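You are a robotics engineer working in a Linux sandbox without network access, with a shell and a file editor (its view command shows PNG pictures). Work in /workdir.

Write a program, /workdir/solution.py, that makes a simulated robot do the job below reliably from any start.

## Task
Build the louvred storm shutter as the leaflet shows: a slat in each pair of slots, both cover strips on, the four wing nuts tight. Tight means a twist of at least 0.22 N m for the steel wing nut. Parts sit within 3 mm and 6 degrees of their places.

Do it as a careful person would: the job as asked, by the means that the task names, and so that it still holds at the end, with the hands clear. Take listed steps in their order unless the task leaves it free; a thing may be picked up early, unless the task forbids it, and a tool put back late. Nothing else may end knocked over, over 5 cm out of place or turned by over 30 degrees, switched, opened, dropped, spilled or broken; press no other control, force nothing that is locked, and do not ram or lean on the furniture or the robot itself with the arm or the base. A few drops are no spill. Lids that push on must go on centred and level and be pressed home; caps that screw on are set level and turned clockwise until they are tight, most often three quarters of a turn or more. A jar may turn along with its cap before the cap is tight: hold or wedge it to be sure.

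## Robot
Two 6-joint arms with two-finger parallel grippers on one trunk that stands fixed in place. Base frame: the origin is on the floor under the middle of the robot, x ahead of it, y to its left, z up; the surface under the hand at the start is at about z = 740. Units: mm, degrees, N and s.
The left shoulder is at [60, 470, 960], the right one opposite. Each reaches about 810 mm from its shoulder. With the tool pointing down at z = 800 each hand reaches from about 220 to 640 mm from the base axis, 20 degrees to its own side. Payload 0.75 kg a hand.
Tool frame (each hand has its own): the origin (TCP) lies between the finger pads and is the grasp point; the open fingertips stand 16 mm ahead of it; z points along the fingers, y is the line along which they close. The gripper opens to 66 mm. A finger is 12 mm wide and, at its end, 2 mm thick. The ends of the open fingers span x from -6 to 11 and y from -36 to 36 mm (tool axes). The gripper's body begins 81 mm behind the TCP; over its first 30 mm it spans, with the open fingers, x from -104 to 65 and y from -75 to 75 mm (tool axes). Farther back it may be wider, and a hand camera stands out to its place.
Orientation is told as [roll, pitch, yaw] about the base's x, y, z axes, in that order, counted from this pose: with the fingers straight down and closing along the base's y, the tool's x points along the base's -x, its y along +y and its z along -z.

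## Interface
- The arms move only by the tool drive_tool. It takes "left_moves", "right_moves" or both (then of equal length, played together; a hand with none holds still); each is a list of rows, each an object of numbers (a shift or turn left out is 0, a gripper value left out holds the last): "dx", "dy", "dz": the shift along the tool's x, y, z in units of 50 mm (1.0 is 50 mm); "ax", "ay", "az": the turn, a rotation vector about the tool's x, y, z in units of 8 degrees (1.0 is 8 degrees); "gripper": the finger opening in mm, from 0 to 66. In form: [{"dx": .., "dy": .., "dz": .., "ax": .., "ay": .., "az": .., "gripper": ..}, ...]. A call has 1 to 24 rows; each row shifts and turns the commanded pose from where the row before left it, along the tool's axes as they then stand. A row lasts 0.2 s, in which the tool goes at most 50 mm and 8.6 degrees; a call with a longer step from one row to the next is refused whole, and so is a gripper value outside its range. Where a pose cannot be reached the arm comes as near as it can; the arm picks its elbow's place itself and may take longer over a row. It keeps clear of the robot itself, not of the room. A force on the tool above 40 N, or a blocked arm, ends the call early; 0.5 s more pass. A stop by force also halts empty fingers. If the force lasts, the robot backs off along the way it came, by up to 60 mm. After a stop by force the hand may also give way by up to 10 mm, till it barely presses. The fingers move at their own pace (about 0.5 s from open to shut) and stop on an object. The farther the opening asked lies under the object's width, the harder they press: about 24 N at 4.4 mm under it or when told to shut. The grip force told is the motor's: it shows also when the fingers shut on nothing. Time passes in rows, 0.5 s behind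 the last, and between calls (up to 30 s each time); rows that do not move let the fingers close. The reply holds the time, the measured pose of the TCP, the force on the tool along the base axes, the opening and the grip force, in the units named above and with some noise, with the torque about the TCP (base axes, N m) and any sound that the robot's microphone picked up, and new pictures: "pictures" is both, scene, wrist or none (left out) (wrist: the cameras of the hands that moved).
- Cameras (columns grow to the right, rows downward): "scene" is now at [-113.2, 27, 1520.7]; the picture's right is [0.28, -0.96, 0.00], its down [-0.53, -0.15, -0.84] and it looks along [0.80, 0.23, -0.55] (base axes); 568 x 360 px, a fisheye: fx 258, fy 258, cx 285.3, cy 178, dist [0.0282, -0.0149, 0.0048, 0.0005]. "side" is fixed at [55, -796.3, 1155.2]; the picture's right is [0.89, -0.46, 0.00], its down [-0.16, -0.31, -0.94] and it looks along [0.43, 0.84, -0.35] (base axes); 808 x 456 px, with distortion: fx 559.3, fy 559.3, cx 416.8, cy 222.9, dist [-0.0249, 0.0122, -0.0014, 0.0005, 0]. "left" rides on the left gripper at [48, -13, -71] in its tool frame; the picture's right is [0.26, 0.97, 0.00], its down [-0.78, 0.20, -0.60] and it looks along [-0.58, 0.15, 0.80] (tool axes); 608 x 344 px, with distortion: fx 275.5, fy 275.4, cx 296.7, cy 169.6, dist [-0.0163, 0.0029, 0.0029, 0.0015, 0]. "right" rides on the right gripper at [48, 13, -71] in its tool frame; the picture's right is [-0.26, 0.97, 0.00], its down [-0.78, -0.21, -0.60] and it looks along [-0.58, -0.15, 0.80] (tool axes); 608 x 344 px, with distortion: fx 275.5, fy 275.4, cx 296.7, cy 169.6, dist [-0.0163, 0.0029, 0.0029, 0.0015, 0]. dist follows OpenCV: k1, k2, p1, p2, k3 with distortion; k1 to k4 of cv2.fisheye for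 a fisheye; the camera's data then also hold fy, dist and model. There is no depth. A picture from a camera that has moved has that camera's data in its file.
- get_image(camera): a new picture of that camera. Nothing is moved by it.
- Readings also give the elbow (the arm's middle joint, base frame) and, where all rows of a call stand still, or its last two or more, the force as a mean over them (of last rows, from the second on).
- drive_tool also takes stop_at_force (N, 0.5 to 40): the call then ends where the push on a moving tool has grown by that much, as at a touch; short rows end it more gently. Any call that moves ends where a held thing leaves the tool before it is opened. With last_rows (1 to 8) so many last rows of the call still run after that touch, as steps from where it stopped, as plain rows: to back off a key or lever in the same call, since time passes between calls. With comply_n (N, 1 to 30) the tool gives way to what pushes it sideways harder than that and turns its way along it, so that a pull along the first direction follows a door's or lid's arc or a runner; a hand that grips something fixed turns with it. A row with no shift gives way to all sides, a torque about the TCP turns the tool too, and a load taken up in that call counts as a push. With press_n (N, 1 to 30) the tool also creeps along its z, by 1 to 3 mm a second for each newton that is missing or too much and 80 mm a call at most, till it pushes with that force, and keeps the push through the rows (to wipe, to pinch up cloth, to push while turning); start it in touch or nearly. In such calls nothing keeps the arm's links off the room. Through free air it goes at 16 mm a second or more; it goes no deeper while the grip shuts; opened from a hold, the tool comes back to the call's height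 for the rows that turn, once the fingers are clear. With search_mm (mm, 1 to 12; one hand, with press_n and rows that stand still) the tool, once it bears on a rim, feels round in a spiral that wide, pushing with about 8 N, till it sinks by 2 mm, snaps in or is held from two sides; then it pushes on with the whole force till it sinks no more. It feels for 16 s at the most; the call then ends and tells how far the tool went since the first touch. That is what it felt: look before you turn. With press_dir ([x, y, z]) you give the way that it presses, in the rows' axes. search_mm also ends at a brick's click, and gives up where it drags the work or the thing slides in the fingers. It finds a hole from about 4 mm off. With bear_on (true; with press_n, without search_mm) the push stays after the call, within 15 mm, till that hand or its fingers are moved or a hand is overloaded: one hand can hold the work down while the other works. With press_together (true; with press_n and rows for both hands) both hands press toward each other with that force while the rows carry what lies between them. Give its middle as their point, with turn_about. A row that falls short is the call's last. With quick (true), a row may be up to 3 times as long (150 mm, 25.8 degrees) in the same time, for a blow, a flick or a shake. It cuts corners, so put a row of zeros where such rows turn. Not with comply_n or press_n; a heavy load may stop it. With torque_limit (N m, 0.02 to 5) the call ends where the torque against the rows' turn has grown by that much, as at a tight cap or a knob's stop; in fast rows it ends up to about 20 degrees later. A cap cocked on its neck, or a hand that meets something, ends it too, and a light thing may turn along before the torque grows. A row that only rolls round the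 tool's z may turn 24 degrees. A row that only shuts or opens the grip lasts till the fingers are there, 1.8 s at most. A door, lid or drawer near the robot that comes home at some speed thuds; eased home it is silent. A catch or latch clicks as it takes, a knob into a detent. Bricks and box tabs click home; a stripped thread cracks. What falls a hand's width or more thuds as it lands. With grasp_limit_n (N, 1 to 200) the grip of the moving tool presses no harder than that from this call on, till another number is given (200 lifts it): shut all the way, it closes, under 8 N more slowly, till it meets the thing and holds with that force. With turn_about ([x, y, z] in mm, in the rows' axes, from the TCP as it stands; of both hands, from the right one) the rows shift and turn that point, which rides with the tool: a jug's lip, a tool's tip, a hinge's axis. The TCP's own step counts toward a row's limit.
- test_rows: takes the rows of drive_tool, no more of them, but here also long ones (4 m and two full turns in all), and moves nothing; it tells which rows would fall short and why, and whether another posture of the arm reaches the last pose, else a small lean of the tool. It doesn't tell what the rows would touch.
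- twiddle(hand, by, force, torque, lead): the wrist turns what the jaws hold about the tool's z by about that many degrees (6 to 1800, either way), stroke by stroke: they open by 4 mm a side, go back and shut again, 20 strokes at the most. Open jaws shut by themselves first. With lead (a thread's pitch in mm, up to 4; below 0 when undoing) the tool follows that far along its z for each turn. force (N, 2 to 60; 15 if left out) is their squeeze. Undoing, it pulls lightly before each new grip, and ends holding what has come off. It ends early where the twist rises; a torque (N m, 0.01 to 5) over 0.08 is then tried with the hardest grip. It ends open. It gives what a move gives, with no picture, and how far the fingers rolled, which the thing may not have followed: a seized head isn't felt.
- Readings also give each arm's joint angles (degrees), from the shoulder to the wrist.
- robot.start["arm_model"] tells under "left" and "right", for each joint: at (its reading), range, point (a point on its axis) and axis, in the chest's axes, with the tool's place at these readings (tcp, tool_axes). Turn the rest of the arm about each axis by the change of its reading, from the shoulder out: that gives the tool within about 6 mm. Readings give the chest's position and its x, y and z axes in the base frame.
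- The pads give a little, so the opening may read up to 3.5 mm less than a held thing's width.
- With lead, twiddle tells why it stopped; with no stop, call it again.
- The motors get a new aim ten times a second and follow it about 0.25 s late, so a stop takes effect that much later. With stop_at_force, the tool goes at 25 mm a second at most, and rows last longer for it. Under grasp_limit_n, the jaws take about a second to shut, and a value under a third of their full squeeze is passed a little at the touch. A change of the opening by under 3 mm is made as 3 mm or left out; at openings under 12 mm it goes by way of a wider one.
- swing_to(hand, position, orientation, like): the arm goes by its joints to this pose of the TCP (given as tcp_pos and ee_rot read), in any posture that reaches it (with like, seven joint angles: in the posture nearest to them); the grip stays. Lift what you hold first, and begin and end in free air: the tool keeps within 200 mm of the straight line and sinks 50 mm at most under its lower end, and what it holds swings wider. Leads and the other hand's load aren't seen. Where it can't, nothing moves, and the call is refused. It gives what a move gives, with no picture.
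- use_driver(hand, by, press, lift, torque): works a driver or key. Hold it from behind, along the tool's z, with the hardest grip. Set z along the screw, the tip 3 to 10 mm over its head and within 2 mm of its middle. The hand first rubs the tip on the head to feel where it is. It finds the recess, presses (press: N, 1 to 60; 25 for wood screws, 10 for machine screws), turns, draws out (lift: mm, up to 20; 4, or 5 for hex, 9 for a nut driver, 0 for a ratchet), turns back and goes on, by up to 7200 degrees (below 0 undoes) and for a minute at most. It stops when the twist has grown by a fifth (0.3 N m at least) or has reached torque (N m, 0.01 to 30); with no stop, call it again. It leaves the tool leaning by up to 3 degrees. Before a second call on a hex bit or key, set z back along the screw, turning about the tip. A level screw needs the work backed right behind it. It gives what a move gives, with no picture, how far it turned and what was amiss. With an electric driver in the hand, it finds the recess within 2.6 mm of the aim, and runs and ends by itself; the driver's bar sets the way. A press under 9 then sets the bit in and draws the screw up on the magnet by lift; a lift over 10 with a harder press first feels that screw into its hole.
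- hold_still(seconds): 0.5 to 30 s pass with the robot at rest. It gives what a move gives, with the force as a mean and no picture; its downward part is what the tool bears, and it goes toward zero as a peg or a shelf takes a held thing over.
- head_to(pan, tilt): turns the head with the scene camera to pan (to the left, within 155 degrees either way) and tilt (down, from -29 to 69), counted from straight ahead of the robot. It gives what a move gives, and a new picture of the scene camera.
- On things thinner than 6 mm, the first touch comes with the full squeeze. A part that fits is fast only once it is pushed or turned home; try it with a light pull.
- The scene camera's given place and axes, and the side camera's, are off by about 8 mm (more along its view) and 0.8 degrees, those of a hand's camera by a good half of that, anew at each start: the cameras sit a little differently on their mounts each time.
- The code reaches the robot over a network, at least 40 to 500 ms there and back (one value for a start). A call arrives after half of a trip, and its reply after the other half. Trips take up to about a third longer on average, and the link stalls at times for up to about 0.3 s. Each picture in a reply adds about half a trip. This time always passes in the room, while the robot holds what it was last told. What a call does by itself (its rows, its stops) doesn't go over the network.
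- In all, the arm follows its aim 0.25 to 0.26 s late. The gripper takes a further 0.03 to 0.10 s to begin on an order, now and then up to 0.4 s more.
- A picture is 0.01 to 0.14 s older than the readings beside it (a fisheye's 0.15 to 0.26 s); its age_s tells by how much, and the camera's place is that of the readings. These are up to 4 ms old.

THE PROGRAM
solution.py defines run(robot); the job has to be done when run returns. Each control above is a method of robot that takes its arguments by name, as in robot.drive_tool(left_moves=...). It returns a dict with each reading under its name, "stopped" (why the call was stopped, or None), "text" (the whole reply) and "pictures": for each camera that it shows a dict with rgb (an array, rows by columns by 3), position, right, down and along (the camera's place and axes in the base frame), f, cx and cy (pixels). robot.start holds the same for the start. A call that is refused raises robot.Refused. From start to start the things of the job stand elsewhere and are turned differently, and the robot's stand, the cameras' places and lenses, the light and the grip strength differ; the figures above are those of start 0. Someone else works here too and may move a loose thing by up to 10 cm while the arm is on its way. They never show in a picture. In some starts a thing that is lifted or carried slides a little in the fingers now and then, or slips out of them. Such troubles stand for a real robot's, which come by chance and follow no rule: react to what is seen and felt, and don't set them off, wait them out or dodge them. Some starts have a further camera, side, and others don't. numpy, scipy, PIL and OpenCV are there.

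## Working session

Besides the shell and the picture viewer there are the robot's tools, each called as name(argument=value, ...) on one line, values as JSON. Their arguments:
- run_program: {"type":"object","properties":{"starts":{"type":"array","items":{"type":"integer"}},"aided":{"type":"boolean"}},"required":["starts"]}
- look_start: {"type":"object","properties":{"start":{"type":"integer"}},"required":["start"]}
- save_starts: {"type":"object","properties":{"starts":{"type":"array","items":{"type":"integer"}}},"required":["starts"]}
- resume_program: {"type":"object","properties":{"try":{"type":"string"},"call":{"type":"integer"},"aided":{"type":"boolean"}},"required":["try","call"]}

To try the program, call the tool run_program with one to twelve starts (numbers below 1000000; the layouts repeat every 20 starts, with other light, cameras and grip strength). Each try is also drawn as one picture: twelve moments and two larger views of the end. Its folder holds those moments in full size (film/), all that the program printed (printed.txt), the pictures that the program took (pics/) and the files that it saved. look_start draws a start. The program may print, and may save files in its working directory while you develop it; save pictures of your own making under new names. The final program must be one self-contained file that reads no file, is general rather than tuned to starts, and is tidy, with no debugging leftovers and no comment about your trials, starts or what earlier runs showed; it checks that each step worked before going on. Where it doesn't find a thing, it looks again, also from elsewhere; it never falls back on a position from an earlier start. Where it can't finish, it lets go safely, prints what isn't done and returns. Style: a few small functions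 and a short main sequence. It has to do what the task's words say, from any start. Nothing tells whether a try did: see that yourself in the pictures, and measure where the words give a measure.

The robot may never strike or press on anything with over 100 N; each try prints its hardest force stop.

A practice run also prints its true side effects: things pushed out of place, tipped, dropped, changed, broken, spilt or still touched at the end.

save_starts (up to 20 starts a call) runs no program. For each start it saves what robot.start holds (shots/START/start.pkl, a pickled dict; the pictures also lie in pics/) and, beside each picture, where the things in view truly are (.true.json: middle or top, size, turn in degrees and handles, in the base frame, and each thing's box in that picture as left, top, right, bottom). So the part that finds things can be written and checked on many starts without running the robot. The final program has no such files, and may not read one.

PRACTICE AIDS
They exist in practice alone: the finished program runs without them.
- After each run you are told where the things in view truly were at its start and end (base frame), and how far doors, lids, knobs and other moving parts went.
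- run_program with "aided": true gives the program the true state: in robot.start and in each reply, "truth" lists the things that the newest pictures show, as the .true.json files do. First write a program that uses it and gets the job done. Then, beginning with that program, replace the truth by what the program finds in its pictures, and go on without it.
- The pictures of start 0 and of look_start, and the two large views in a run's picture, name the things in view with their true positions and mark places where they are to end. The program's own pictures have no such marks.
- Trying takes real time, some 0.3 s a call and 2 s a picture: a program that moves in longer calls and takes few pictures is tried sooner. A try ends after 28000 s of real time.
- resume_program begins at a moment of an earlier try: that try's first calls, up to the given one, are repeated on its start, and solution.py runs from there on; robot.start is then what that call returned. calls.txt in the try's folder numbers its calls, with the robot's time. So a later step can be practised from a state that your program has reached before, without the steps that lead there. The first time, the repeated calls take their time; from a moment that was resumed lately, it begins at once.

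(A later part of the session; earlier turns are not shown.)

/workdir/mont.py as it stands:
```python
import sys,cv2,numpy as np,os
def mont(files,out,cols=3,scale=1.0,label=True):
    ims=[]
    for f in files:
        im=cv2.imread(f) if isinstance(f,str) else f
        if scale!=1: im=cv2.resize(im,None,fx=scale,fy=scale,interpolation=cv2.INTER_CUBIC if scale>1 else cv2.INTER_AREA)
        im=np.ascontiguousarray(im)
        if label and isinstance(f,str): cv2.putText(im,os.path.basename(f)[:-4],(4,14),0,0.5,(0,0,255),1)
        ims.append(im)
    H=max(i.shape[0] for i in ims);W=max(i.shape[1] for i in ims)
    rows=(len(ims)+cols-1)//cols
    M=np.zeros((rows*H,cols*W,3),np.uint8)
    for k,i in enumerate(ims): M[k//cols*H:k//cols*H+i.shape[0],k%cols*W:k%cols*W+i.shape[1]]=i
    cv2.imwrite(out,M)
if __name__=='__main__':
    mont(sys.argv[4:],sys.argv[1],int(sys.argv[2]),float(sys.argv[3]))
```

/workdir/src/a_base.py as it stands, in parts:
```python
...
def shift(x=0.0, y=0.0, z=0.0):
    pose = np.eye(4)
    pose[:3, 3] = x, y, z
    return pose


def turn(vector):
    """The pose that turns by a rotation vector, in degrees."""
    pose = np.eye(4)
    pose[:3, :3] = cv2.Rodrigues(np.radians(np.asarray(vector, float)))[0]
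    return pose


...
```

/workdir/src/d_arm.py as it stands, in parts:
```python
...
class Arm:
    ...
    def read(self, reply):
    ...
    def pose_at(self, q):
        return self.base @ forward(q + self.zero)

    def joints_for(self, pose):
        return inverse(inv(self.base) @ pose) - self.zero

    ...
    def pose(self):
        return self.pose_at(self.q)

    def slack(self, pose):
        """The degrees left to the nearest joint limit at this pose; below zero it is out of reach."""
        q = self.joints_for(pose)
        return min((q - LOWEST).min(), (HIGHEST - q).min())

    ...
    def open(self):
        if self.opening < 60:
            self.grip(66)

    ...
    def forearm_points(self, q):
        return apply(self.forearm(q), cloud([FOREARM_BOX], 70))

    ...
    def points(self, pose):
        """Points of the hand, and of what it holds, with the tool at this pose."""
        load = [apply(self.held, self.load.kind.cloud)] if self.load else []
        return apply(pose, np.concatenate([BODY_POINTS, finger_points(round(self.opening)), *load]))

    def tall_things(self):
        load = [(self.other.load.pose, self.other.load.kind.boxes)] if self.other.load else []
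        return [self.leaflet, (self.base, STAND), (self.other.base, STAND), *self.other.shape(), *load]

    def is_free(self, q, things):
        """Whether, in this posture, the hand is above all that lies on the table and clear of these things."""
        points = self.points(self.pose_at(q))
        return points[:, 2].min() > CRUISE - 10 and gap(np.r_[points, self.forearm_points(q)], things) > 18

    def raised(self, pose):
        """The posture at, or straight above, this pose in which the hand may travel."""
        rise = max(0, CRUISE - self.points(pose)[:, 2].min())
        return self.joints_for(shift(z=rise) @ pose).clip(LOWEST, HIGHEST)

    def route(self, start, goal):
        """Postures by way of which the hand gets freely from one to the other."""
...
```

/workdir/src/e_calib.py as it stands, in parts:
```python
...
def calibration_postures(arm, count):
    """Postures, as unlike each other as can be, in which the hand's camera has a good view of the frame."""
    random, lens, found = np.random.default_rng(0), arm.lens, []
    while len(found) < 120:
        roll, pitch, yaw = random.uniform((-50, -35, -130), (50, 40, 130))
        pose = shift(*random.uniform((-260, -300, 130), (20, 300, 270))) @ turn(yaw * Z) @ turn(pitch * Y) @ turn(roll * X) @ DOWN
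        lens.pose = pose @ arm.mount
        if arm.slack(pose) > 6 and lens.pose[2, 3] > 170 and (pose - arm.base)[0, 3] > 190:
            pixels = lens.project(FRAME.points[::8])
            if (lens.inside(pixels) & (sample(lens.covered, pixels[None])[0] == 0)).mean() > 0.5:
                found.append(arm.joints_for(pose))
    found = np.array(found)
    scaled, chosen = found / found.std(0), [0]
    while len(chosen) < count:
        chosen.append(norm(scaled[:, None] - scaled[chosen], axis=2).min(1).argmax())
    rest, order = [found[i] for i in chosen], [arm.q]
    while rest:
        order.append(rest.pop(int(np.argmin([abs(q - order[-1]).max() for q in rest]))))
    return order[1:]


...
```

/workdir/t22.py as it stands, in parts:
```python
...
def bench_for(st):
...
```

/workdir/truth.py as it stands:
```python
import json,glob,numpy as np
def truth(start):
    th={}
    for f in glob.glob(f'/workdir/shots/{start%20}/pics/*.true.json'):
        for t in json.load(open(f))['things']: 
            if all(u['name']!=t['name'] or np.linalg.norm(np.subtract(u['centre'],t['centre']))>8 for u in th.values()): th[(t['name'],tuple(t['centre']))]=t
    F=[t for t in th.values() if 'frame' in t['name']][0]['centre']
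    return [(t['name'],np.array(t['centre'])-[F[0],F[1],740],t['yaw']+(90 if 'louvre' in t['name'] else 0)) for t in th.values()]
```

```bash
cd /workdir && python - <<'E'
import re
s=open('src/e_calib.py').read()
s=s.replace("""        if arm.slack(pose) > 6 and lens.pose[2, 3] > 170 and (pose - arm.base)[0, 3] > 190:
""","""        if arm.slack(pose) > 6 and lens.pose[2, 3] > 170 and arm.is_free(arm.joints_for(pose), things, 35):
""")
s=s.replace("""    random, lens, found = np.random.default_rng(0), arm.lens, []
    while len(found) < 120:""","""    random, lens, things, found = np.random.default_rng(0), arm.lens, arm.tall_things(), []
    while len(found) < 120:""")
open('src/e_calib.py','w').write(s)
s=open('src/d_arm.py').read()
s=s.replace("def is_free(self, q, things):","def is_free(self, q, things, room=18):").replace("self.forearm_points(q)], things) > 18","self.forearm_points(q)], things) > room")
open('src/d_arm.py','w').write(s)
E
export OMP_NUM_THREADS=1 OPENBLAS_NUM_THREADS=1 && cat > t25.py <<'E'
from t22 import *
for st in (0,2,4,18,7,17,19):
    b,F=bench_for(st)
    for a in b.arms:
        t=time.time(); qs=calibration_postures(a,16); n=[]
        for q in qs+[a.rest_posture]:
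            n.append(len(a.route(a.q,q))); a.q=q
        print(st,a.name,np.min(qs,0).round(),np.max(qs,0).round(),n,round(time.time()-t,1))
    for a in b.arms:
        n=[]
        for out, pitch, headings in ((290, 25, range(-85, 36, 30)), (470, 12, range(24, -73, -24))):
            for angle in headings:
                place = shift(*a.base[:2, 3], 250) @ turn(angle * a.side * Z) @ shift(out)
                q=a.raised(place @ turn(pitch * Y) @ DOWN)
                try: n.append(len(a.route(a.q,q))); a.q=q
                except Failed: n.append('X')
        print('  sweep',n); a.q=a.rest_posture
E
python t25.py
```

```text
0 left [ -70.  -30.   39.  -79.   24. -162.] [ 14.  54. 147.  60. 111. 153.] [1, 1, 1, 1, 1, 1, 1, 1, 1, 1, 1, 1, 1, 1, 1, 1, 1] 1.7
0 right [  17.  -21.   34.  -55.   28. -151.] [ 71.  53. 135.  73. 112. 114.] [1, 1, 1, 1, 1, 1, 1, 1, 1, 1, 1, 1, 1, 1, 1, 1, 1] 1.4
  sweep ['X', 1, 1, 1, 1, 1, 1, 1, 1, 1]
  sweep ['X', 1, 1, 1, 1, 1, 1, 1, 1, 1]
2 left [ -71.   -6.   39. -109.   22. -154.] [-15.  55. 129.  62. 104. 158.] [1, 1, 1, 1, 1, 1, 1, 1, 1, 1, 1, 1, 1, 1, 1, 1, 1] 1.5
2 right [  -1.  -24.   35. -111.   28. -122.] [ 70.  62. 141.  55. 106. 161.] [1, 1, 1, 1, 1, 1, 1, 1, 1, 1, 1, 1, 1, 1, 1, 1, 1] 1.3
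  sweep ['X', 1, 1, 1, 1, 1, 1, 1, 1, 1]
  sweep ['X', 1, 1, 1, 1, 1, 1, 1, 1, 1]
4 left [ -71.  -28.   31.  -85.   24. -145.] [-14.  48. 147.  66. 110. 165.] [1, 1, 1, 1, 1, 1, 1, 1, 1, 1, 1, 1, 1, 1, 1, 1, 1] 2.3
4 right [  14.  -32.   44.  -76.   26. -107.] [ 70.  47. 143.  80. 113. 122.] [1, 1, 1, 1, 1, 1, 1, 1, 1, 1, 1, 1, 1, 1, 1, 1, 1] 2.3
  sweep ['X', 1, 1, 1, 1, 1, 1, 1, 1, 1]
  sweep ['X', 1, 1, 1, 1, 1, 1, 1, 1, 1]
18 left [ -70.  -32.   34.  -72.   30. -166.] [-26.  50. 154.  67. 109.  77.] [1, 1, 1, 1, 1, 1, 1, 1, 1, 1, 1, 1, 1, 1, 1, 1, 1] 2.4
18 right [  10.  -20.   44.  -59.   27. -143.] [ 69.  50. 144.  63. 108. 133.] [1, 1, 1, 1, 1, 1, 1, 1, 1, 1, 1, 1, 1, 1, 1, 1, 1] 2.5
  sweep ['X', 1, 1, 1, 1, 1, 1, 1, 1, 1]
  sweep ['X', 1, 1, 1, 1, 1, 1, 1, 1, 1]
7 left [ -66.  -16.   37.  -93.   27. -152.] [-25.  51. 143.  66. 103. 138.] [1, 1, 1, 1, 1, 1, 1, 1, 1, 1, 1, 1, 1, 1, 1, 1, 1] 2.1
7 right [   0.  -40.   37.  -66.   28. -163.] [ 79.  57. 152.  62. 103. 160.] [1, 1, 1, 1, 3, 1, 1, 1, 1, 1, 1, 1, 1, 1, 1, 1, 1] 2.4
  sweep ['X', 1, 1, 1, 1, 1, 1, 1, 1, 1]
  sweep ['X', 1, 1, 1, 1, 1, 1, 1, 1, 1]
17 left [ -68.  -31.   38.  -67.   23. -122.] [  1.  53. 147.  86. 114. 164.] [1, 1, 1, 1, 1, 1, 1, 1, 1, 1, 1, 1, 1, 1, 1, 1, 1] 2.6
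17 right [  33.  -21.   32.  -57.   25. -152.] [ 71.  60. 129.  65. 108. 151.] [1, 1, 1, 1, 1, 1, 1, 1, 1, 1, 1, 1, 1, 1, 1, 1, 1] 2.5
  sweep ['X', 1, 1, 1, 1, 1, 1, 1, 1, 1]
  sweep ['X', 1, 1, 1, 1, 1, 1, 1, 1, 1]
19 left [ -65.  -17.   33. -102.   25. -157.] [ -9.  54. 143.  54. 109. 158.] [1, 1, 1, 1, 1, 1, 1, 1, 1, 1, 1, 1, 1, 1, 1, 1, 1] 1.6
19 right [  19.  -13.   38.  -69.   29. -152.] [ 71.  52. 142.  70. 104. 165.] [1, 1, 1, 1, 1, 1, 1, 1, 1, 1, 1, 1, 1, 1, 1, 1, 1] 1.8
  sweep ['X', 1, 1, 1, 1, 1, 1, 1, 1, 1]
  sweep ['X', 1, 1, 1, 1, 1, 1, 1, 1, 1]
```

```bash
cd /workdir && sed -i 's/range(-85, 36, 30)/range(-72, 37, 27)/' src/f_bench.py t25.py && export OMP_NUM_THREADS=1 OPENBLAS_NUM_THREADS=1 && python t25.py | grep sweep | sort | uniq -c
```

```text
     14   sweep ['X', 1, 1, 1, 1, 1, 1, 1, 1, 1]
```

run_program(starts=[0,2,4,18])

```text
start 0: the program ran to its end; ended at 175 s after 103 calls; force stops 0; side effects: none; picture: runs/019_start0/film.png
truly, at the start (base frame, mm): white louvre slat middle [446.0, 522.0, 772.0], turned -60.0 degrees; white louvre slat middle [460.0, 499.0, 772.0], turned -60.0 degrees; white louvre slat middle [473.0, 475.0, 772.0], turned -60.0 degrees; white louvre slat middle [487.0, 452.0, 772.0], turned -60.0 degrees; white louvre slat middle [500.0, 428.0, 772.0], turned -60.0 degrees; white louvre slat middle [513.0, 405.0, 772.0], turned -60.0 degrees; white louvre slat middle [527.0, 381.0, 772.0], turned -60.0 degrees; white louvre slat middle [540.0, 358.0, 772.0], turned -60.0 degrees; yellow cover strip middle [480.0, -153.0, 746.0], turned -4.0 degrees; yellow cover strip middle [485.0, -220.0, 746.0], turned 0.0 degrees; steel wing nut middle [555.0, -291.0, 750.0], turned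 -10.0 degrees; steel wing nut middle [505.0, -411.0, 750.0], turned 129.0 degrees; steel wing nut middle [320.0, -339.0, 750.0], turned 15.0 degrees; steel wing nut middle [314.0, -274.0, 750.0], turned 142.0 degrees; teal shutter frame middle [490.0, 100.0, 772.0], turned -90.0 degrees; wooden slat holder middle [493.0, 440.0, 751.0], turned -60.0 degrees
truly, at the end (base frame, mm): white louvre slat middle [446.0, 522.0, 772.0], turned -60.0 degrees; white louvre slat middle [460.0, 499.0, 772.0], turned -60.0 degrees; white louvre slat middle [473.0, 475.0, 772.0], turned -60.0 degrees; white louvre slat middle [487.0, 452.0, 772.0], turned -60.0 degrees; white louvre slat middle [500.0, 428.0, 772.0], turned -60.0 degrees; white louvre slat middle [513.0, 405.0, 772.0], turned -60.0 degrees; white louvre slat middle [527.0, 381.0, 772.0], turned -60.0 degrees; white louvre slat middle [540.0, 358.0, 772.0], turned -60.0 degrees; yellow cover strip middle [480.0, -153.0, 746.0], turned -4.0 degrees; yellow cover strip middle [485.0, -220.0, 746.0], turned 0.0 degrees; steel wing nut middle [555.0, -291.0, 750.0], turned -10.0 degrees; steel wing nut middle [505.0, -411.0, 750.0], turned 129.0 degrees; steel wing nut middle [320.0, -339.0, 750.0], turned 15.0 degrees; steel wing nut middle [314.0, -274.0, 750.0], turned 142.0 degrees; wooden slat holder middle [493.0, 440.0, 751.0], turned -60.0 degrees
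EXCEPTION

start 2: the program ran to its end; ended at 146 s after 105 calls; force stops 0; side effects: none; picture: runs/019_start2/film.png
truly, at the start (base frame, mm): white louvre slat middle [509.0, 407.0, 772.0], turned -101.0 degrees; white louvre slat middle [504.0, 380.0, 772.0], turned -101.0 degrees; white louvre slat middle [498.0, 354.0, 772.0], turned -101.0 degrees; white louvre slat middle [493.0, 327.0, 772.0], turned -101.0 degrees; white louvre slat middle [488.0, 301.0, 772.0], turned -101.0 degrees; white louvre slat middle [482.0, 274.0, 772.0], turned -101.0 degrees; white louvre slat middle [477.0, 248.0, 772.0], turned -101.0 degrees; white louvre slat middle [471.0, 222.0, 772.0], turned -101.0 degrees; yellow cover strip middle [535.0, -300.0, 746.0], turned 0.0 degrees; yellow cover strip middle [514.0, -362.0, 746.0], turned 2.0 degrees; steel wing nut middle [621.0, -447.0, 750.0], turned 29.0 degrees; steel wing nut middle [483.0, -260.0, 750.0], turned -178.0 degrees; steel wing nut middle [508.0, -580.0, 750.0], turned 113.0 degrees; steel wing nut middle [553.0, -462.0, 750.0], turned -67.0 degrees; wooden slat holder middle [490.0, 314.0, 751.0], turned -101.0 degrees; teal shutter frame middle [540.0, -50.0, 772.0], turned -90.0 degrees
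truly, at the end (base frame, mm): white louvre slat middle [509.0, 407.0, 772.0], turned -101.0 degrees; white louvre slat middle [504.0, 380.0, 772.0], turned -101.0 degrees; white louvre slat middle [498.0, 354.0, 772.0], turned -101.0 degrees; white louvre slat middle [493.0, 327.0, 772.0], turned -101.0 degrees; white louvre slat middle [488.0, 301.0, 772.0], turned -101.0 degrees; white louvre slat middle [482.0, 274.0, 772.0], turned -101.0 degrees; white louvre slat middle [477.0, 248.0, 772.0], turned -101.0 degrees; white louvre slat middle [471.0, 222.0, 772.0], turned -101.0 degrees; yellow cover strip middle [535.0, -300.0, 746.0], turned 0.0 degrees; yellow cover strip middle [514.0, -362.0, 746.0], turned 2.0 degrees; steel wing nut middle [621.0, -447.0, 750.0], turned 29.0 degrees; steel wing nut middle [483.0, -260.0, 750.0], turned -178.0 degrees; steel wing nut middle [508.0, -580.0, 750.0], turned 113.0 degrees; steel wing nut middle [553.0, -462.0, 750.0], turned -67.0 degrees
EXCEPTION

start 4: the program ran to its end; ended at 154 s after 105 calls; force stops 0; side effects: none; picture: runs/019_start4/film.png
truly, at the start (base frame, mm): white louvre slat middle [364.0, 506.0, 772.0], turned -80.0 degrees; white louvre slat middle [368.0, 479.0, 772.0], turned -80.0 degrees; white louvre slat middle [373.0, 452.0, 772.0], turned -80.0 degrees; white louvre slat middle [378.0, 426.0, 772.0], turned -80.0 degrees; white louvre slat middle [383.0, 399.0, 772.0], turned -80.0 degrees; white louvre slat middle [388.0, 373.0, 772.0], turned -80.0 degrees; white louvre slat middle [393.0, 346.0, 772.0], turned -80.0 degrees; white louvre slat middle [397.0, 320.0, 772.0], turned -80.0 degrees; yellow cover strip middle [393.0, -199.0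, 746.0], turned -5.0 degrees; yellow cover strip middle [474.0, -282.0, 746.0], turned 3.0 degrees; steel wing nut middle [509.0, -443.0, 750.0], turned -49.0 degrees; steel wing nut middle [475.0, -368.0, 750.0], turned 113.0 degrees; steel wing nut middle [227.0, -375.0, 750.0], turned -100.0 degrees; steel wing nut middle [223.0, -282.0, 750.0], turned -170.0 degrees; teal shutter frame middle [390.0, 50.0, 772.0], turned -90.0 degrees; wooden slat holder middle [381.0, 413.0, 751.0], turned -80.0 degrees
truly, at the end (base frame, mm): white louvre slat middle [364.0, 506.0, 772.0], turned -80.0 degrees; white louvre slat middle [368.0, 479.0, 772.0], turned -80.0 degrees; white louvre slat middle [373.0, 452.0, 772.0], turned -80.0 degrees; white louvre slat middle [378.0, 426.0, 772.0], turned -80.0 degrees; white louvre slat middle [383.0, 399.0, 772.0], turned -80.0 degrees; white louvre slat middle [388.0, 373.0, 772.0], turned -80.0 degrees; white louvre slat middle [393.0, 346.0, 772.0], turned -80.0 degrees; white louvre slat middle [397.0, 320.0, 772.0], turned -80.0 degrees; yellow cover strip middle [393.0, -199.0, 746.0], turned -5.0 degrees; yellow cover strip middle [474.0, -282.0, 746.0], turned 3.0 degrees; steel wing nut middle [509.0, -443.0, 750.0], turned -49.0 degrees; steel wing nut middle [475.0, -368.0, 750.0], turned 113.0 degrees; steel wing nut middle [227.0, -375.0, 750.0], turned -100.0 degrees; steel wing nut middle [223.0, -282.0, 750.0], turned -170.0 degrees; wooden slat holder middle [381.0, 413.0, 751.0], turned -80.0 degrees
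EXCEPTION

start 18: the program ran to its end; ended at 151 s after 101 calls; force stops 0; side effects: none; picture: runs/019_start18/film.png
truly, at the start (base frame, mm): white louvre slat middle [329.0, 371.0, 772.0], turned -95.0 degrees; white louvre slat middle [327.0, 344.0, 772.0], turned -95.0 degrees; white louvre slat middle [325.0, 317.0, 772.0], turned -95.0 degrees; white louvre slat middle [322.0, 290.0, 772.0], turned -95.0 degrees; white louvre slat middle [320.0, 263.0, 772.0], turned -95.0 degrees; white louvre slat middle [318.0, 237.0, 772.0], turned -95.0 degrees; white louvre slat middle [316.0, 210.0, 772.0], turned -95.0 degrees; white louvre slat middle [313.0, 183.0, 772.0], turned -95.0 degrees; yellow cover strip middle [366.0, -285.0, 746.0], turned 0.0 degrees; yellow cover strip middle [409.0, -518.0, 746.0], turned 0.0 degrees; steel wing nut middle [381.0, -342.0, 750.0], turned 112.0 degrees; steel wing nut middle [648.0, -335.0, 750.0], turned 103.0 degrees; steel wing nut middle [296.0, -445.0, 750.0], turned 162.0 degrees; steel wing nut middle [637.0, -254.0, 750.0], turned -164.0 degrees; teal shutter frame middle [390.0, -50.0, 772.0], turned -90.0 degrees; wooden slat holder middle [321.0, 277.0, 751.0], turned -95.0 degrees
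truly, at the end (base frame, mm): white louvre slat middle [329.0, 371.0, 772.0], turned -95.0 degrees; white louvre slat middle [327.0, 344.0, 772.0], turned -95.0 degrees; white louvre slat middle [325.0, 317.0, 772.0], turned -95.0 degrees; white louvre slat middle [322.0, 290.0, 772.0], turned -95.0 degrees; white louvre slat middle [320.0, 263.0, 772.0], turned -95.0 degrees; white louvre slat middle [318.0, 237.0, 772.0], turned -95.0 degrees; white louvre slat middle [316.0, 210.0, 772.0], turned -95.0 degrees; white louvre slat middle [313.0, 183.0, 772.0], turned -95.0 degrees; yellow cover strip middle [366.0, -285.0, 746.0], turned 0.0 degrees; yellow cover strip middle [409.0, -518.0, 746.0], turned 0.0 degrees; steel wing nut middle [381.0, -342.0, 750.0], turned 112.0 degrees; steel wing nut middle [648.0, -335.0, 750.0], turned 103.0 degrees; steel wing nut middle [296.0, -445.0, 750.0], turned 162.0 degrees; steel wing nut middle [637.0, -254.0, 750.0], turned -164.0 degrees
EXCEPTION
```

```bash
cd /workdir && export OMP_NUM_THREADS=1 OPENBLAS_NUM_THREADS=1 && grep -h calib runs/019_*/log.txt | head -30; cat > t25.py <<'E'
from t22 import *
b,F=bench_for(0)
for a in b.arms:
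  for angle in (-85,-72,-65,-60):
    place = shift(*a.base[:2, 3], 250) @ turn(angle * a.side * Z) @ shift(290)
    q=a.raised(place @ turn(25 * Y) @ DOWN)
    pts=np.r_[a.points(a.pose_at(q)),a.forearm_points(q)]
    print(a.name,angle,q.round(),[round(gap(pts,[t])) for t in a.tall_things()],[round(gap(pts,[(a.base,[bx])])) for bx in STAND],(pts.min(0)+[F[0],F[1],740]).round())
E
python t25.py
```

```text
[53] calib left 16 1.62 3.02
[53] calib left 16 1.64 2.98
[53] calib left 16 1.59 2.74
[102] calib right 15 1.14 2.67
[102] calib right 15 1.18 2.63
[102] calib right 16 1.03 2.66
[51] calib left 15 1.36 24.47
[51] calib left 16 1.29 1.96
[51] calib left 16 1.3 1.88
[100] calib right 14 2.28 42.47
[100] calib right 16 1.67 4.85
[100] calib right 16 1.52 4.45
[54] calib left 16 1.22 28.5
[54] calib left 16 1.25 1.98
[54] calib left 16 1.23 1.97
[104] calib right 15 1.29 3.78
[104] calib right 16 1.31 3.73
[104] calib right 16 1.27 3.23
[54] calib left 16 1.19 3.51
[54] calib left 16 1.23 3.28
[54] calib left 16 1.16 3.09
[104] calib right 15 0.97 2.17
[104] calib right 16 1.13 2.28
[104] calib right 16 1.11 2.11
left -85 [-85.   5. 101.   0.  99.  -0.] [591, 0, 0, 524, 455] [137, 184, 373, 0] [ 10.  14. 975.]
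left -72 [-72.   5. 101.  -0.  99.  -0.] [526, 0, 0, 521, 495] [137, 170, 363, 0] [ 50.  30. 975.]
left -65 [-65.   5. 101.  -0.  99.   0.] [494, 28, 28, 530, 529] [137, 163, 356, 28] [ 61.  47. 975.]
left -60 [-60.   5. 101.  -0.  99.   0.] [466, 54, 54, 544, 555] [137, 160, 351, 54] [ 68.  64. 975.]
right -85 [ 85.   5. 101.  -0.  99.   0.] [591, 0, 0, 524, 455] [137, 184, 0, 373] [  10. -397.  975.]
right -72 [ 72.   5. 101.   0.  99.   0.] [526, 0, 0, 521, 495] [137, 170, 0, 363] [  50. -408.  975.]
right -65 [ 65.   5. 101.   0.  99.  -0.] [494, 28, 28, 530, 529] [137, 163, 28, 356] [  61. -416.  975.]
right -60 [ 60.   5. 101.   0.  99.  -0.] [466, 54, 54, 544, 555] [137, 160, 54, 351] [  68. -421.  975.]
```

View /workdir/runs/019_start4/film.png

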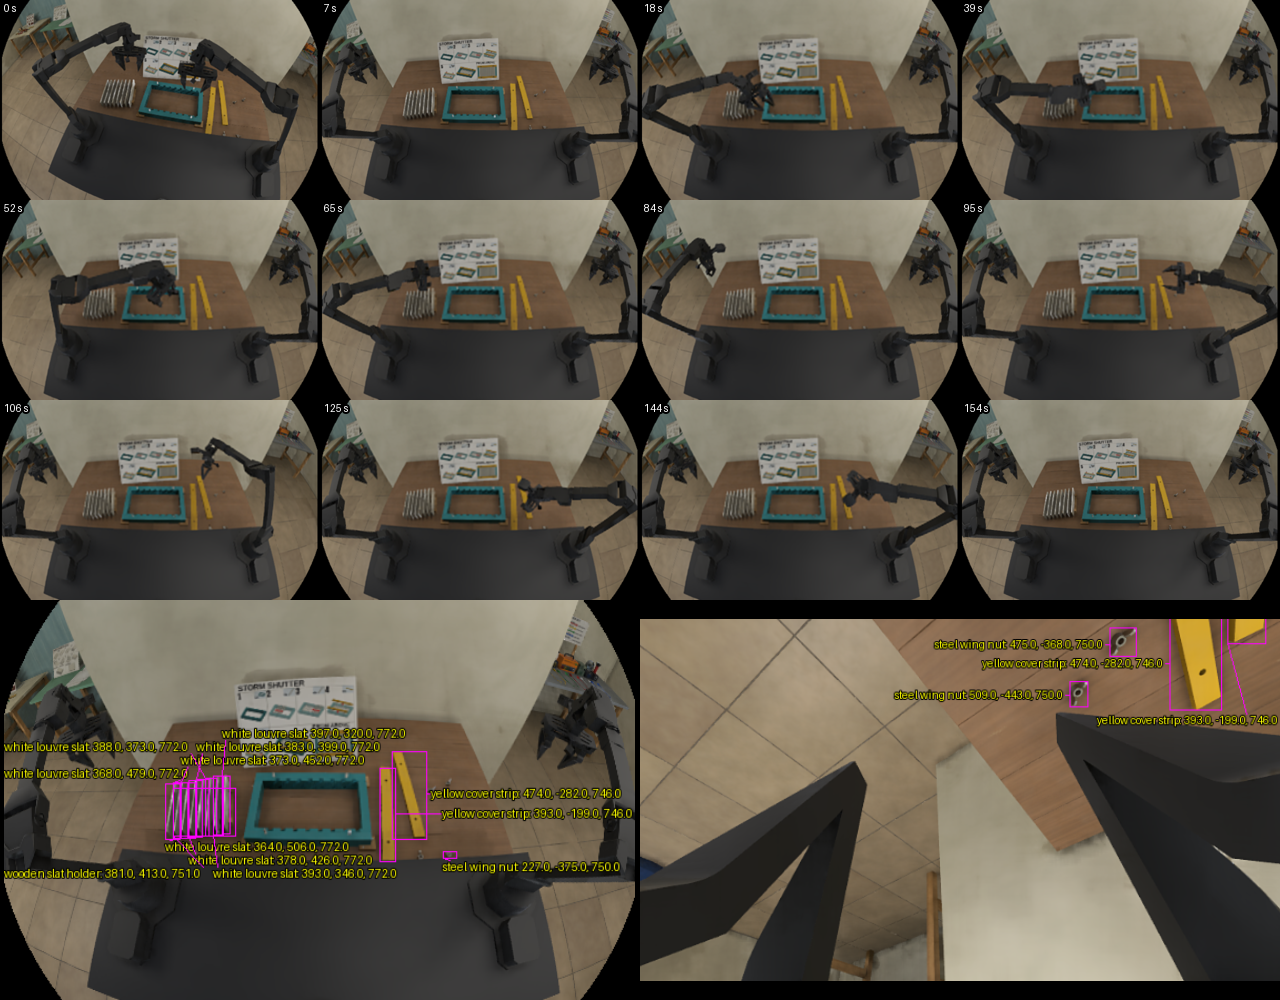

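```bash
cd /workdir && sed -i 's/range(-72, 37, 27)/range(-62, 39, 25)/' src/f_bench.py && export OMP_NUM_THREADS=1 OPENBLAS_NUM_THREADS=1 && cat > t25.py <<'E'
from t22 import *
for st in range(20):
    b,F=bench_for(st); n=[]
    for a in b.arms:
        for out, pitch, headings in ((290, 25, range(-62, 39, 25)), (470, 12, range(24, -73, -24))):
            for angle in headings:
                place = shift(*a.base[:2, 3], 250) @ turn(angle * a.side * Z) @ shift(out)
                q=a.raised(place @ turn(pitch * Y) @ DOWN)
                try: n.append(len(a.route(a.q,q))); a.q=q
                except Failed: n.append('X')
        n.append(len(a.route(a.q,a.rest_posture))); a.q=a.rest_posture
    print(st,''.join(map(str,n)))
E
python t25.py
```

```text
0 1111111111111111111111
1 1111111111111111111111
2 1111111111111111111111
3 1111111111111111111111
4 1111111111111111111111
5 1111111111111111111111
6 1111111111111111111111
7 1111111111111111111111
8 1111111111111111111111
9 1111111111111111111111
10 1111111111111111111111
11 1111111111111111111111
12 1111111111111111111111
13 1111111111111111111111
14 1111111111111111111111
15 1111111111111111111111
16 1111111111111111111111
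17 1111111111111111111111
18 1111111111111111111111
19 1111111111111111111111
```

run_program(starts=[0,2,4,18])

```text
start 0: the program ran to its end; ended at 788 s after 425 calls; force stops 0; side effects: none; picture: runs/020_start0/film.png
truly, at the start (base frame, mm): white louvre slat middle [446.0, 522.0, 772.0], turned -60.0 degrees; white louvre slat middle [460.0, 499.0, 772.0], turned -60.0 degrees; white louvre slat middle [473.0, 475.0, 772.0], turned -60.0 degrees; white louvre slat middle [487.0, 452.0, 772.0], turned -60.0 degrees; white louvre slat middle [500.0, 428.0, 772.0], turned -60.0 degrees; white louvre slat middle [513.0, 405.0, 772.0], turned -60.0 degrees; white louvre slat middle [527.0, 381.0, 772.0], turned -60.0 degrees; white louvre slat middle [540.0, 358.0, 772.0], turned -60.0 degrees; yellow cover strip middle [480.0, -153.0, 746.0], turned -4.0 degrees; yellow cover strip middle [485.0, -220.0, 746.0], turned 0.0 degrees; steel wing nut middle [555.0, -291.0, 750.0], turned -10.0 degrees; steel wing nut middle [505.0, -411.0, 750.0], turned 129.0 degrees; steel wing nut middle [320.0, -339.0, 750.0], turned 15.0 degrees; steel wing nut middle [314.0, -274.0, 750.0], turned 142.0 degrees; teal shutter frame middle [490.0, 100.0, 772.0], turned -90.0 degrees; wooden slat holder middle [493.0, 440.0, 751.0], turned -60.0 degrees
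truly, at the end (base frame, mm): white louvre slat middle [490.0, 226.0, 763.0], turned 90.0 degrees; white louvre slat middle [490.0, 190.0, 763.0], turned 90.0 degrees; white louvre slat middle [473.0, 475.0, 772.0], turned -60.0 degrees; white louvre slat middle [486.0, 451.0, 772.0], turned -60.0 degrees; white louvre slat middle [490.0, 154.0, 763.0], turned -90.0 degrees; white louvre slat middle [489.0, 118.0, 763.0], turned 90.0 degrees; white louvre slat middle [527.0, 381.0, 772.0], turned -60.0 degrees; white louvre slat middle [540.0, 358.0, 772.0], turned -60.0 degrees; yellow cover strip middle [480.0, -153.0, 746.0], turned -4.0 degrees; yellow cover strip middle [485.0, -220.0, 746.0], turned 0.0 degrees; steel wing nut middle [555.0, -291.0, 750.0], turned -10.0 degrees; steel wing nut middle [505.0, -411.0, 750.0], turned 129.0 degrees; steel wing nut middle [320.0, -339.0, 750.0], turned 15.0 degrees; steel wing nut middle [314.0, -274.0, 750.0], turned 142.0 degrees; teal shutter frame middle [490.0, 100.0, 772.0], turned -90.0 degrees; leaflet middle [784.0, 18.0, 873.0], turned -91.0 degrees
failed slat4 the left arm is stopped: stopped in row 5 (left hand): the held thing left the tool; the commanded pose is now the measured one
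failed slat4 the slat is not to be seen in the hand
failed slat4 the slat is not to be seen in the hand
EXCEPTION

start 2: the program ran to its end; ended at 1327 s after 780 calls; force stops 0; side effects: none; picture: runs/020_start2/film.png
truly, at the start (base frame, mm): white louvre slat middle [509.0, 407.0, 772.0], turned -101.0 degrees; white louvre slat middle [504.0, 380.0, 772.0], turned -101.0 degrees; white louvre slat middle [498.0, 354.0, 772.0], turned -101.0 degrees; white louvre slat middle [493.0, 327.0, 772.0], turned -101.0 degrees; white louvre slat middle [488.0, 301.0, 772.0], turned -101.0 degrees; white louvre slat middle [482.0, 274.0, 772.0], turned -101.0 degrees; white louvre slat middle [477.0, 248.0, 772.0], turned -101.0 degrees; white louvre slat middle [471.0, 222.0, 772.0], turned -101.0 degrees; yellow cover strip middle [535.0, -300.0, 746.0], turned 0.0 degrees; yellow cover strip middle [514.0, -362.0, 746.0], turned 2.0 degrees; steel wing nut middle [621.0, -447.0, 750.0], turned 29.0 degrees; steel wing nut middle [483.0, -260.0, 750.0], turned -178.0 degrees; steel wing nut middle [508.0, -580.0, 750.0], turned 113.0 degrees; steel wing nut middle [553.0, -462.0, 750.0], turned -67.0 degrees; wooden slat holder middle [490.0, 314.0, 751.0], turned -101.0 degrees; teal shutter frame middle [540.0, -50.0, 772.0], turned -90.0 degrees
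truly, at the end (base frame, mm): white louvre slat middle [539.0, 40.0, 763.0], turned 90.0 degrees; white louvre slat middle [540.0, 76.0, 763.0], turned 90.0 degrees; white louvre slat middle [539.0, 4.0, 763.0], turned -90.0 degrees; white louvre slat middle [540.0, -32.0, 763.0], turned -90.0 degrees; white louvre slat middle [540.0, -68.0, 763.0], turned -90.0 degrees; white louvre slat middle [539.0, -104.0, 763.0], turned -90.0 degrees; white louvre slat middle [539.0, -140.0, 763.0], turned -90.0 degrees; white louvre slat middle [541.0, -176.0, 763.0], turned -90.0 degrees; yellow cover strip middle [649.0, -50.0, 790.0], turned 90.0 degrees; yellow cover strip middle [431.0, -50.0, 790.0], turned -90.0 degrees; steel wing nut middle [621.0, -447.0, 750.0], turned 29.0 degrees; steel wing nut middle [483.0, -260.0, 750.0], turned -178.0 degrees; steel wing nut middle [508.0, -580.0, 750.0], turned 113.0 degrees; steel wing nut middle [553.0, -462.0, 750.0], turned -67.0 degrees; teal shutter frame middle [540.0, -50.0, 772.0], turned -90.0 degrees
failed strip1 the cover strip does not go onto its studs

start 4: the program ran to its end; ended at 657 s after 400 calls; force stops 0; side effects: sh slat5 is still touched; picture: runs/020_start4/film.png
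truly, at the start (base frame, mm): white louvre slat middle [364.0, 506.0, 772.0], turned -80.0 degrees; white louvre slat middle [368.0, 479.0, 772.0], turned -80.0 degrees; white louvre slat middle [373.0, 452.0, 772.0], turned -80.0 degrees; white louvre slat middle [378.0, 426.0, 772.0], turned -80.0 degrees; white louvre slat middle [383.0, 399.0, 772.0], turned -80.0 degrees; white louvre slat middle [388.0, 373.0, 772.0], turned -80.0 degrees; white louvre slat middle [393.0, 346.0, 772.0], turned -80.0 degrees; white louvre slat middle [397.0, 320.0, 772.0], turned -80.0 degrees; yellow cover strip middle [393.0, -199.0, 746.0], turned -5.0 degrees; yellow cover strip middle [474.0, -282.0, 746.0], turned 3.0 degrees; steel wing nut middle [509.0, -443.0, 750.0], turned -49.0 degrees; steel wing nut middle [475.0, -368.0, 750.0], turned 113.0 degrees; steel wing nut middle [227.0, -375.0, 750.0], turned -100.0 degrees; steel wing nut middle [223.0, -282.0, 750.0], turned -170.0 degrees; teal shutter frame middle [390.0, 50.0, 772.0], turned -90.0 degrees; wooden slat holder middle [381.0, 413.0, 751.0], turned -80.0 degrees
truly, at the end (base frame, mm): white louvre slat middle [390.0, 140.0, 763.0], turned 90.0 degrees; white louvre slat middle [368.0, 479.0, 772.0], turned -80.0 degrees; white louvre slat middle [373.0, 453.0, 772.0], turned -80.0 degrees; white louvre slat middle [378.0, 426.0, 772.0], turned -80.0 degrees; white louvre slat middle [383.0, 399.0, 772.0], turned -80.0 degrees; white louvre slat middle [386.0, -8.0, 839.0], turned -90.0 degrees; white louvre slat middle [391.0, 104.0, 763.0], turned -90.0 degrees; white louvre slat middle [389.0, 176.0, 763.0], turned 90.0 degrees; yellow cover strip middle [393.0, -199.0, 746.0], turned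 -5.0 degrees; yellow cover strip middle [474.0, -282.0, 746.0], turned 3.0 degrees; steel wing nut middle [509.0, -443.0, 750.0], turned -49.0 degrees; steel wing nut middle [475.0, -368.0, 750.0], turned 113.0 degrees; steel wing nut middle [227.0, -375.0, 750.0], turned -100.0 degrees; steel wing nut middle [223.0, -282.0, 750.0], turned -170.0 degrees; teal shutter frame middle [390.0, 50.0, 772.0], turned -90.0 degrees; wooden slat holder middle [380.0, 413.0, 751.0], turned -80.0 degrees
failed slat3 the slat does not enter its slots
failed slat3 the slat does not enter its slots
failed slat3 the slat does not enter its slots
EXCEPTION

start 18: the program ran to its end; ended at 1313 s after 717 calls; force stops 0; side effects: none; picture: runs/020_start18/film.png
truly, at the start (base frame, mm): white louvre slat middle [329.0, 371.0, 772.0], turned -95.0 degrees; white louvre slat middle [327.0, 344.0, 772.0], turned -95.0 degrees; white louvre slat middle [325.0, 317.0, 772.0], turned -95.0 degrees; white louvre slat middle [322.0, 290.0, 772.0], turned -95.0 degrees; white louvre slat middle [320.0, 263.0, 772.0], turned -95.0 degrees; white louvre slat middle [318.0, 237.0, 772.0], turned -95.0 degrees; white louvre slat middle [316.0, 210.0, 772.0], turned -95.0 degrees; white louvre slat middle [313.0, 183.0, 772.0], turned -95.0 degrees; yellow cover strip middle [366.0, -285.0, 746.0], turned 0.0 degrees; yellow cover strip middle [409.0, -518.0, 746.0], turned 0.0 degrees; steel wing nut middle [381.0, -342.0, 750.0], turned 112.0 degrees; steel wing nut middle [648.0, -335.0, 750.0], turned 103.0 degrees; steel wing nut middle [296.0, -445.0, 750.0], turned 162.0 degrees; steel wing nut middle [637.0, -254.0, 750.0], turned -164.0 degrees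; teal shutter frame middle [390.0, -50.0, 772.0], turned -90.0 degrees; wooden slat holder middle [321.0, 277.0, 751.0], turned -95.0 degrees
truly, at the end (base frame, mm): white louvre slat middle [390.0, -177.0, 763.0], turned -90.0 degrees; white louvre slat middle [390.0, -141.0, 763.0], turned -90.0 degrees; white louvre slat middle [391.0, -105.0, 763.0], turned -90.0 degrees; white louvre slat middle [391.0, -69.0, 763.0], turned -90.0 degrees; white louvre slat middle [391.0, -33.0, 763.0], turned -90.0 degrees; white louvre slat middle [391.0, 3.0, 763.0], turned -90.0 degrees; white louvre slat middle [391.0, 39.0, 763.0], turned -90.0 degrees; white louvre slat middle [390.0, 75.0, 763.0], turned -90.0 degrees; yellow cover strip middle [282.0, -52.0, 790.0], turned 90.0 degrees; yellow cover strip middle [497.0, -51.0, 790.0], turned -90.0 degrees; steel wing nut middle [381.0, -342.0, 750.0], turned 112.0 degrees; steel wing nut middle [648.0, -335.0, 750.0], turned 103.0 degrees; steel wing nut middle [296.0, -445.0, 750.0], turned 162.0 degrees; steel wing nut middle [637.0, -254.0, 750.0], turned -164.0 degrees; teal shutter frame middle [390.0, -50.0, 772.0], turned -90.0 degrees; wooden slat holder middle [321.0, 278.0, 751.0], turned -95.0 degrees
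failed slat6 the slat does not enter its slots
```

```bash
cd /workdir && sed -n '/found/,$p' runs/020_start4/log.txt | sed 's/  */ /g' | cut -c1-170 | head -110
```

```text
[166] found [8, 2, 4]
[166] checkpoint surveyed 166
[171] last look slat [-0.42 0.4 -0. -0. 0. 0.02] 51 0.54 grip [ 0. 0. 7.87 0. 10. 0. ] 1.16
[175] down [ 0.4 1.7 0.3 -0.25 0.07 -0.19] [0.5 0.1 1. ]
[177] grip slat left [ 0.04 0.53 0.43 0.04 -0.03 -0.09] 6.0 23.9 [-0.5 0.5 0.3]
[185] hold slat left [-14.68 -0.14 -2.42 -0.04 -0.54 0.06] 48 0.67 0.76
[188] hold slat left [-14.57 -0.16 -2.97 -0.07 -0.33 0.09] 92 0.39 0.61
[193] hold slat left [ 0.01 -0.14 -0.83 0.11 -0.31 0.09] 173 0.73 0.89
[193] frame [-0.1 -0.57 0.07 -0. -0. 0.07] 465 0.98
[195] mouth True [ 0.43 0.09 -1.23 0.14 -0.07 0.14]
[196] carry [ 1.02 -0.36 -1.31 -0.02 -0.23 0.13] [ 1.7 -4.5 -1.2]
[197] carry [-1.6 -1.46 0.47 0. 0.19 0.14] [-0.4 3.2 0.7]
[198] carry [ 0.14 -0.63 -1.49 0.02 -0.18 0.06] [ 2.1 -3.1 -0.8]
[202] hold slat left [-0.56 0.05 0.58 -0.01 0.09 0.02] 30 0.6 0.88
[202] in [ 0.26 -1.1 -2.01 0.14 -0.09 0.15]
[211] frame [-0.61 -0.18 -0.05 0. -0. 0.07] 217 0.96
[211] seated slat [-0. -0.01 0.69 0. 0.14 0. ] 60 1.0
[211] checkpoint slat0 211
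[215] last look slat [-0.04 0.12 0. -0. 0. 0.01] 70 0.58 grip [-20. 0. 9.5 0. 30. 0. ] 3.59
[218] down [ 0.28 1.3 -1.11 -0.08 -0.21 -0.18] [-0.3 -0.1 0.2]
[220] grip slat left [ 0.34 0.8 -0.06 0.02 -0.21 -0.18] 6.0 24.1 [-0.3 -1.1 1.8]
[228] hold slat left [-0.57 0.37 0.13 0.18 -0.35 0. ] 131 1.0 1.0
[228] frame [-0.07 -0.39 0.07 -0.01 -0.01 0.2 ] 444 0.98
[233] mouth True [-0.1 -0.27 0.89 0.04 0.04 -0.09]
[234] carry [ 1.35 0.5 -1.3 0.01 0.26 -0.15] [ 1.4 -4. -1.7]
[235] carry [-2. -1.81 1. 0.05 0.41 0.39] [-0.2 2.7 0.9]
[236] carry [ 0.3 -0.25 -0.62 0.07 0.29 0.19] [ 2.8 -5.2 -2.2]
[239] hold slat left [-1.02 -0.13 0.99 0.1 1.6 0.03] 79 1.0 1.0
[243] hold slat left [-0.73 -0.58 0.17 0.27 1.64 -0.05] 112 0.92 0.97
[243] in [ 0.3 -1.04 -1.06 0.04 1.93 0.27]
[253] frame [-0.5 -0.22 -0.2 -0.01 -0. 0.09] 212 0.91
[253] seated slat [-0. -0.01 0.58 0. 0.12 0. ] 55 1.0
[253] checkpoint slat1 253
[257] last look slat [-0.69 0.76 -0. -0. 0. 0.01] 54 0.61 grip [0. 0. 7. 0. 0. 0.] 0.51
[260] down [ 0.72 0.59 -2.2 -0.17 0.36 0.25] [0.5 0. 1.4]
[262] grip slat left [ 0.49 0.1 -0.69 -0.08 0.15 0.24] 6.0 24.6 [ 1.2 -0.7 2.1]
[263] meet [ -32. 22. 109. -109. 62. -121.] [ 40. 37. 89. 113. 62. -57.] [0. 0. 7. 0. 0. 0.]
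[269] hold slat left [-0.85 0.16 0.83 1.39 -0.07 -0.05] 188 0.85 0.87
[274] down [ 0.69 -4.49 -0.81 0.21 0.1 0.15] [-1.5 -2.3 0.9]
[281] grip slat right [-0.43 -0.44 -0.16 -0.05 -0.07 0.06] 6.0 24.0 [1.8 1.2 0. ]
[291] hold slat right [-0.43 0.12 -0.51 -0.04 0.73 0.09] 114 0.74 0.8
[291] frame [-0.06 -0.03 0.1 -0.01 0. 0.13] 171 0.94
[302] mouth True [ 0.03 -0.49 0.21 -0.13 0.07 -0.09]
[303] carry [ 0.19 0.27 1.09 0.05 -0.05 -0.11] [-2.6 -2.2 0.7]
[304] carry [-3.3 -0.05 -0.33 -0.23 0.24 0.19] [ 1.3 3.6 -0.7]
[305] carry [-0.71 -0.28 -0.17 -0.26 -0.15 0.29] [-2.1 -2.9 1.3]
[308] hold slat right [-0.16 0.02 0.09 -0.97 -0.86 0.16] 111 0.99 0.99
[308] in [-0.32 0.41 -0.78 0.82 -0.93 0.08]
[316] frame [-0.69 -0.32 -0.04 0.01 -0. 0.17] 194 0.88
[316] seated slat [-0. -0.01 0.41 0. 0.08 0. ] 56 1.0
[316] checkpoint slat2 316
[320] last look slat [-0.42 1.26 0. -0. 0. -0.2 ] 65 0.74 grip [0. 0. 7. 0. 0. 0.] 0.54
[323] down [ 1.06 0.61 -0.34 -0.11 -0.1 -0.15] [0. 0.4 0.9]
[326] grip slat left [-0.59 -0.5 0.25 0.01 -0.11 0.26] 6.0 24.2 [-0.5 0.5 -0.1]
[327] meet [ -32. 22. 109. -109. 62. -121.] [ 40. 37. 88. 113. 62. -56.] [0. 0. 7. 0. 0. 0.]
[334] hold slat left [-0.71 0.08 1.43 1.37 -0.07 -0.11] 178 0.83 0.86
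[339] down [ 1.45 -0.41 -0.89 0.01 0.08 0.12] [-2.3 -1.7 1.2]
[342] grip slat right [ 0.22 0.39 -0.12 -0.14 -0.1 -0.09] 6.0 24.1 [0.7 0.5 0.6]
[352] hold slat right [ 1.12 0.06 0.15 0.09 -0.13 -0.01] 114 0.74 0.8
[352] frame [-0.17 0.52 -0. 0.01 -0.01 0.16] 126 0.84
[354] mouth True [-0.45 0.27 -0.6 0.03 0.02 -0.04]
[355] carry [ 0.61 0.11 0.35 0.01 -0.32 0.14] [-3.1 -2.2 0.5]
[356] carry [-2.18 2.46 1.23 0.18 0.49 -0.02] [-0.3 -1.6 2.6]
[357] carry [ 2.01 2.09 6.59 0.26 0.23 -0.04] [-10.3 -18. 14. ]
[360] hold slat right [-0.55 0.04 -1.5 -0.27 8.42 0.05] 109 0.85 0.87
[363] hold slat right [-1.28 0.64 -1.47 -1.27 8.51 0.14] 198 0.85 0.85
[363] in [-0.21 3.85 7.04 1.63 8.82 -0.07]
[364] carry [-1.05 -0.46 -1.23 0.16 -0.06 0.06] [ 1.9 2.5 -1.9]
[364] FAILED slat3 the slat does not enter its slots
[371] hold slat right [-0.66 -0.33 1.23 0.77 1.41 0.14] 129 0.87 0.9
[371] frame [ 0.34 0.74 -0.02 -0. -0. 0.29] 132 0.88
[376] mouth True [-0.67 -0.27 0.5 -0.03 -0.02 -0.02]
[377] carry [-0.2 0.73 0.96 0.12 -0.15 0.12] [-1.2 -2. 0.5]
[378] carry [-2.32 5.56 1.95 0.41 0.27 0.48] [-4.4 -7.7 8.4]
[379] carry [ 5.84 6. 8.81 1.04 -0.6 -0.21] [ -9.3 -16.9 15.1]
[380] carry [-0.38 1.62 1.07 0.21 -0.31 0.05] [ 0.5 1.7 -2.4]
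[380] FAILED slat3 the slat does not enter its slots
[387] hold slat right [ 2.98 -0.26 -12.91 0.36 0.61 0.04] 96 0.62 0.71
[391] hold slat right [ 3.13 0.57 -13.53 0.59 0.67 0.13] 266 0.74 0.78
[391] frame [ 0.05 0.46 -0.08 -0.01 0.01 0.23] 255 0.94
[396] mouth True [-0.51 -0.14 0.02 0.05 -0.02 -0.27]
[397] carry [-0.71 1.97 1.38 -0.04 -0.29 0.26] [-1.3 -2.2 0.4]
[398] carry [-2.08 5.87 2.36 0.58 0.42 0.42] [-3.3 -3.9 7.4]
[399] carry [ 5.73 6.34 10.05 0.63 -0.1 0.27] [ -9.4 -17.3 14.6]
[400] carry [ 0.65 0.34 -0.2 0.07 -0.05 0.2 ] [ 1.2 2. -2.7]
[400] FAILED slat3 the slat does not enter its slots
[400] Traceback (most recent call last):
 File "solution.py", line 16, in run
 for i,slot in enumerate(SLOTS): attempt(b,f'slat{i}',fit_slat,slot)
 ~~~~~~~^^^^^^^^^^^^^^^^^^^^^^^^^^^^
 File "solution.py", line 6, in attempt
 try: f(b,*a); dev.save(name,b); return
 ~^^^^^^
 File "/workdir/src/h_steps.py", line 75, in fit_slat
 raise Failed("the slat does not enter its slots")
core.Failed: the slat does not enter its slots
```

```bash
cd /workdir && ls runs/020_start4/sk03[5-9]* && python mont.py v/a.png 2 0.55 $(ls runs/020_start4/sk0352* runs/020_start4/sk0360* runs/020_start4/sk0363* runs/020_start4/sk0371* runs/020_start4/sk0387* runs/020_start4/sk0391*) && awk -F'[][]' '$2>=352 && $2<=357 || $2>=376 && $2<=380' runs/020_start4/trace.txt
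```

```text
runs/020_start4/sk0352_19.jpg
runs/020_start4/sk0360_20.jpg
runs/020_start4/sk0363_21.jpg
runs/020_start4/sk0371_22.jpg
runs/020_start4/sk0387_23.jpg
runs/020_start4/sk0391_24.jpg
[353] r n3 gNone q[45.14 41.57 85.12 57.8 38.2 -2.68] e[-0.1 -0.78 0.42 0.11 -0.49 -0.29] p[ 5.1 -42.9 86.4] low47 F[-1.9 -1.9 0. ] M[-0.02, -0.01, 0.04] o6.0
[354] r n1 gNone q[44.99 41.66 85.04 57.61 38.78 -2.61] e[ 0.41 0.1 -0.08 0.26 -0.2 0.07] p[ 4.4 -44. 85.7] low46 F[-0.5 -0.1 -1.1] M[0.01, -0.03, -0.05] o6.0
[355] r n6 gNone q[45.77 43.72 83.07 57.78 37.85 -2.42] e[-0.29 -0.88 0.57 0.11 -0.24 -0.45] p[ 5.4 -34.9 76.4] low37 F[-3.1 -2.2 0.5] M[0.02, -0.02, 0.02] o6.0
[356] r n7 gNone q[46.98 43.8 83.74 59.2 33.96 -2.95] e[-0.27 0.51 -0.42 -0.22 0.72 0.46] p[ 5.8 -28.4 73.1] low37 F[-0.3 -1.6 2.6] M[-0.02, 0.24, 0.11] o6.0
[357] r n9 gNone q[47.65 46.13 81.37 59.34 33.24 -2.54] e[-0.87 -1.54 0.71 -0.23 0.97 -0.18] p[ 7.4 -19.1 63.2] low27 F[-10.3 -18. 14. ] M[-0.04, 0.13, 0.05] o6.0
[376] r n1 gNone q[48.17 37.9 92.44 63.27 25.02 -7.34] e[ 0.06 -1.17 0.71 -0.08 -0.09 0.15] p[ 2.9 -44.9 85.6] low46 F[-2.2 -1.9 0. ] M[-0.04, -0.04, -0.03] o6.0
[377] r n6 gNone q[48.99 40.12 90.32 63.89 24.3 -7.48] e[-0.3 -0.95 0.63 0.4 -0.03 -0.71] p[ 3.3 -34.7 76.7] low38 F[-1.2 -2. 0.5] M[-0.04, -0.02, 0.09] o6.0
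[378] r n7 gNone q[50.56 40.53 90.34 66.71 20.01 -9.44] e[-0.11 -0.95 -0.38 -0.18 0.5 0.14] p[ 4.3 -26.5 75.2] low40 F[-4.4 -7.7 8.4] M[0.04, 0.17, 0.17] o6.0
[379] r n9 gNone q[ 50.95 42.87 88.03 68.65 18.93 -10.21] e[-0.99 -1.85 0.81 1.43 0.39 -1.49] p[ 9.5 -17.8 66.7] low32 F[ -9.3 -16.9 15.1] M[-0.04, 0.06, 0.13] o6.2
[380] r n12 gNone q[46.43 32.96 96.62 62.48 26.3 -7.6 ] e[ 0.46 0.39 -0.1 0.68 -0.52 -0.6 ] p[ 3.3 -65.3 108.5] low70 F[ 0.5 1.7 -2.4] M[0.03, -0.04, 0.0] o6.0
```

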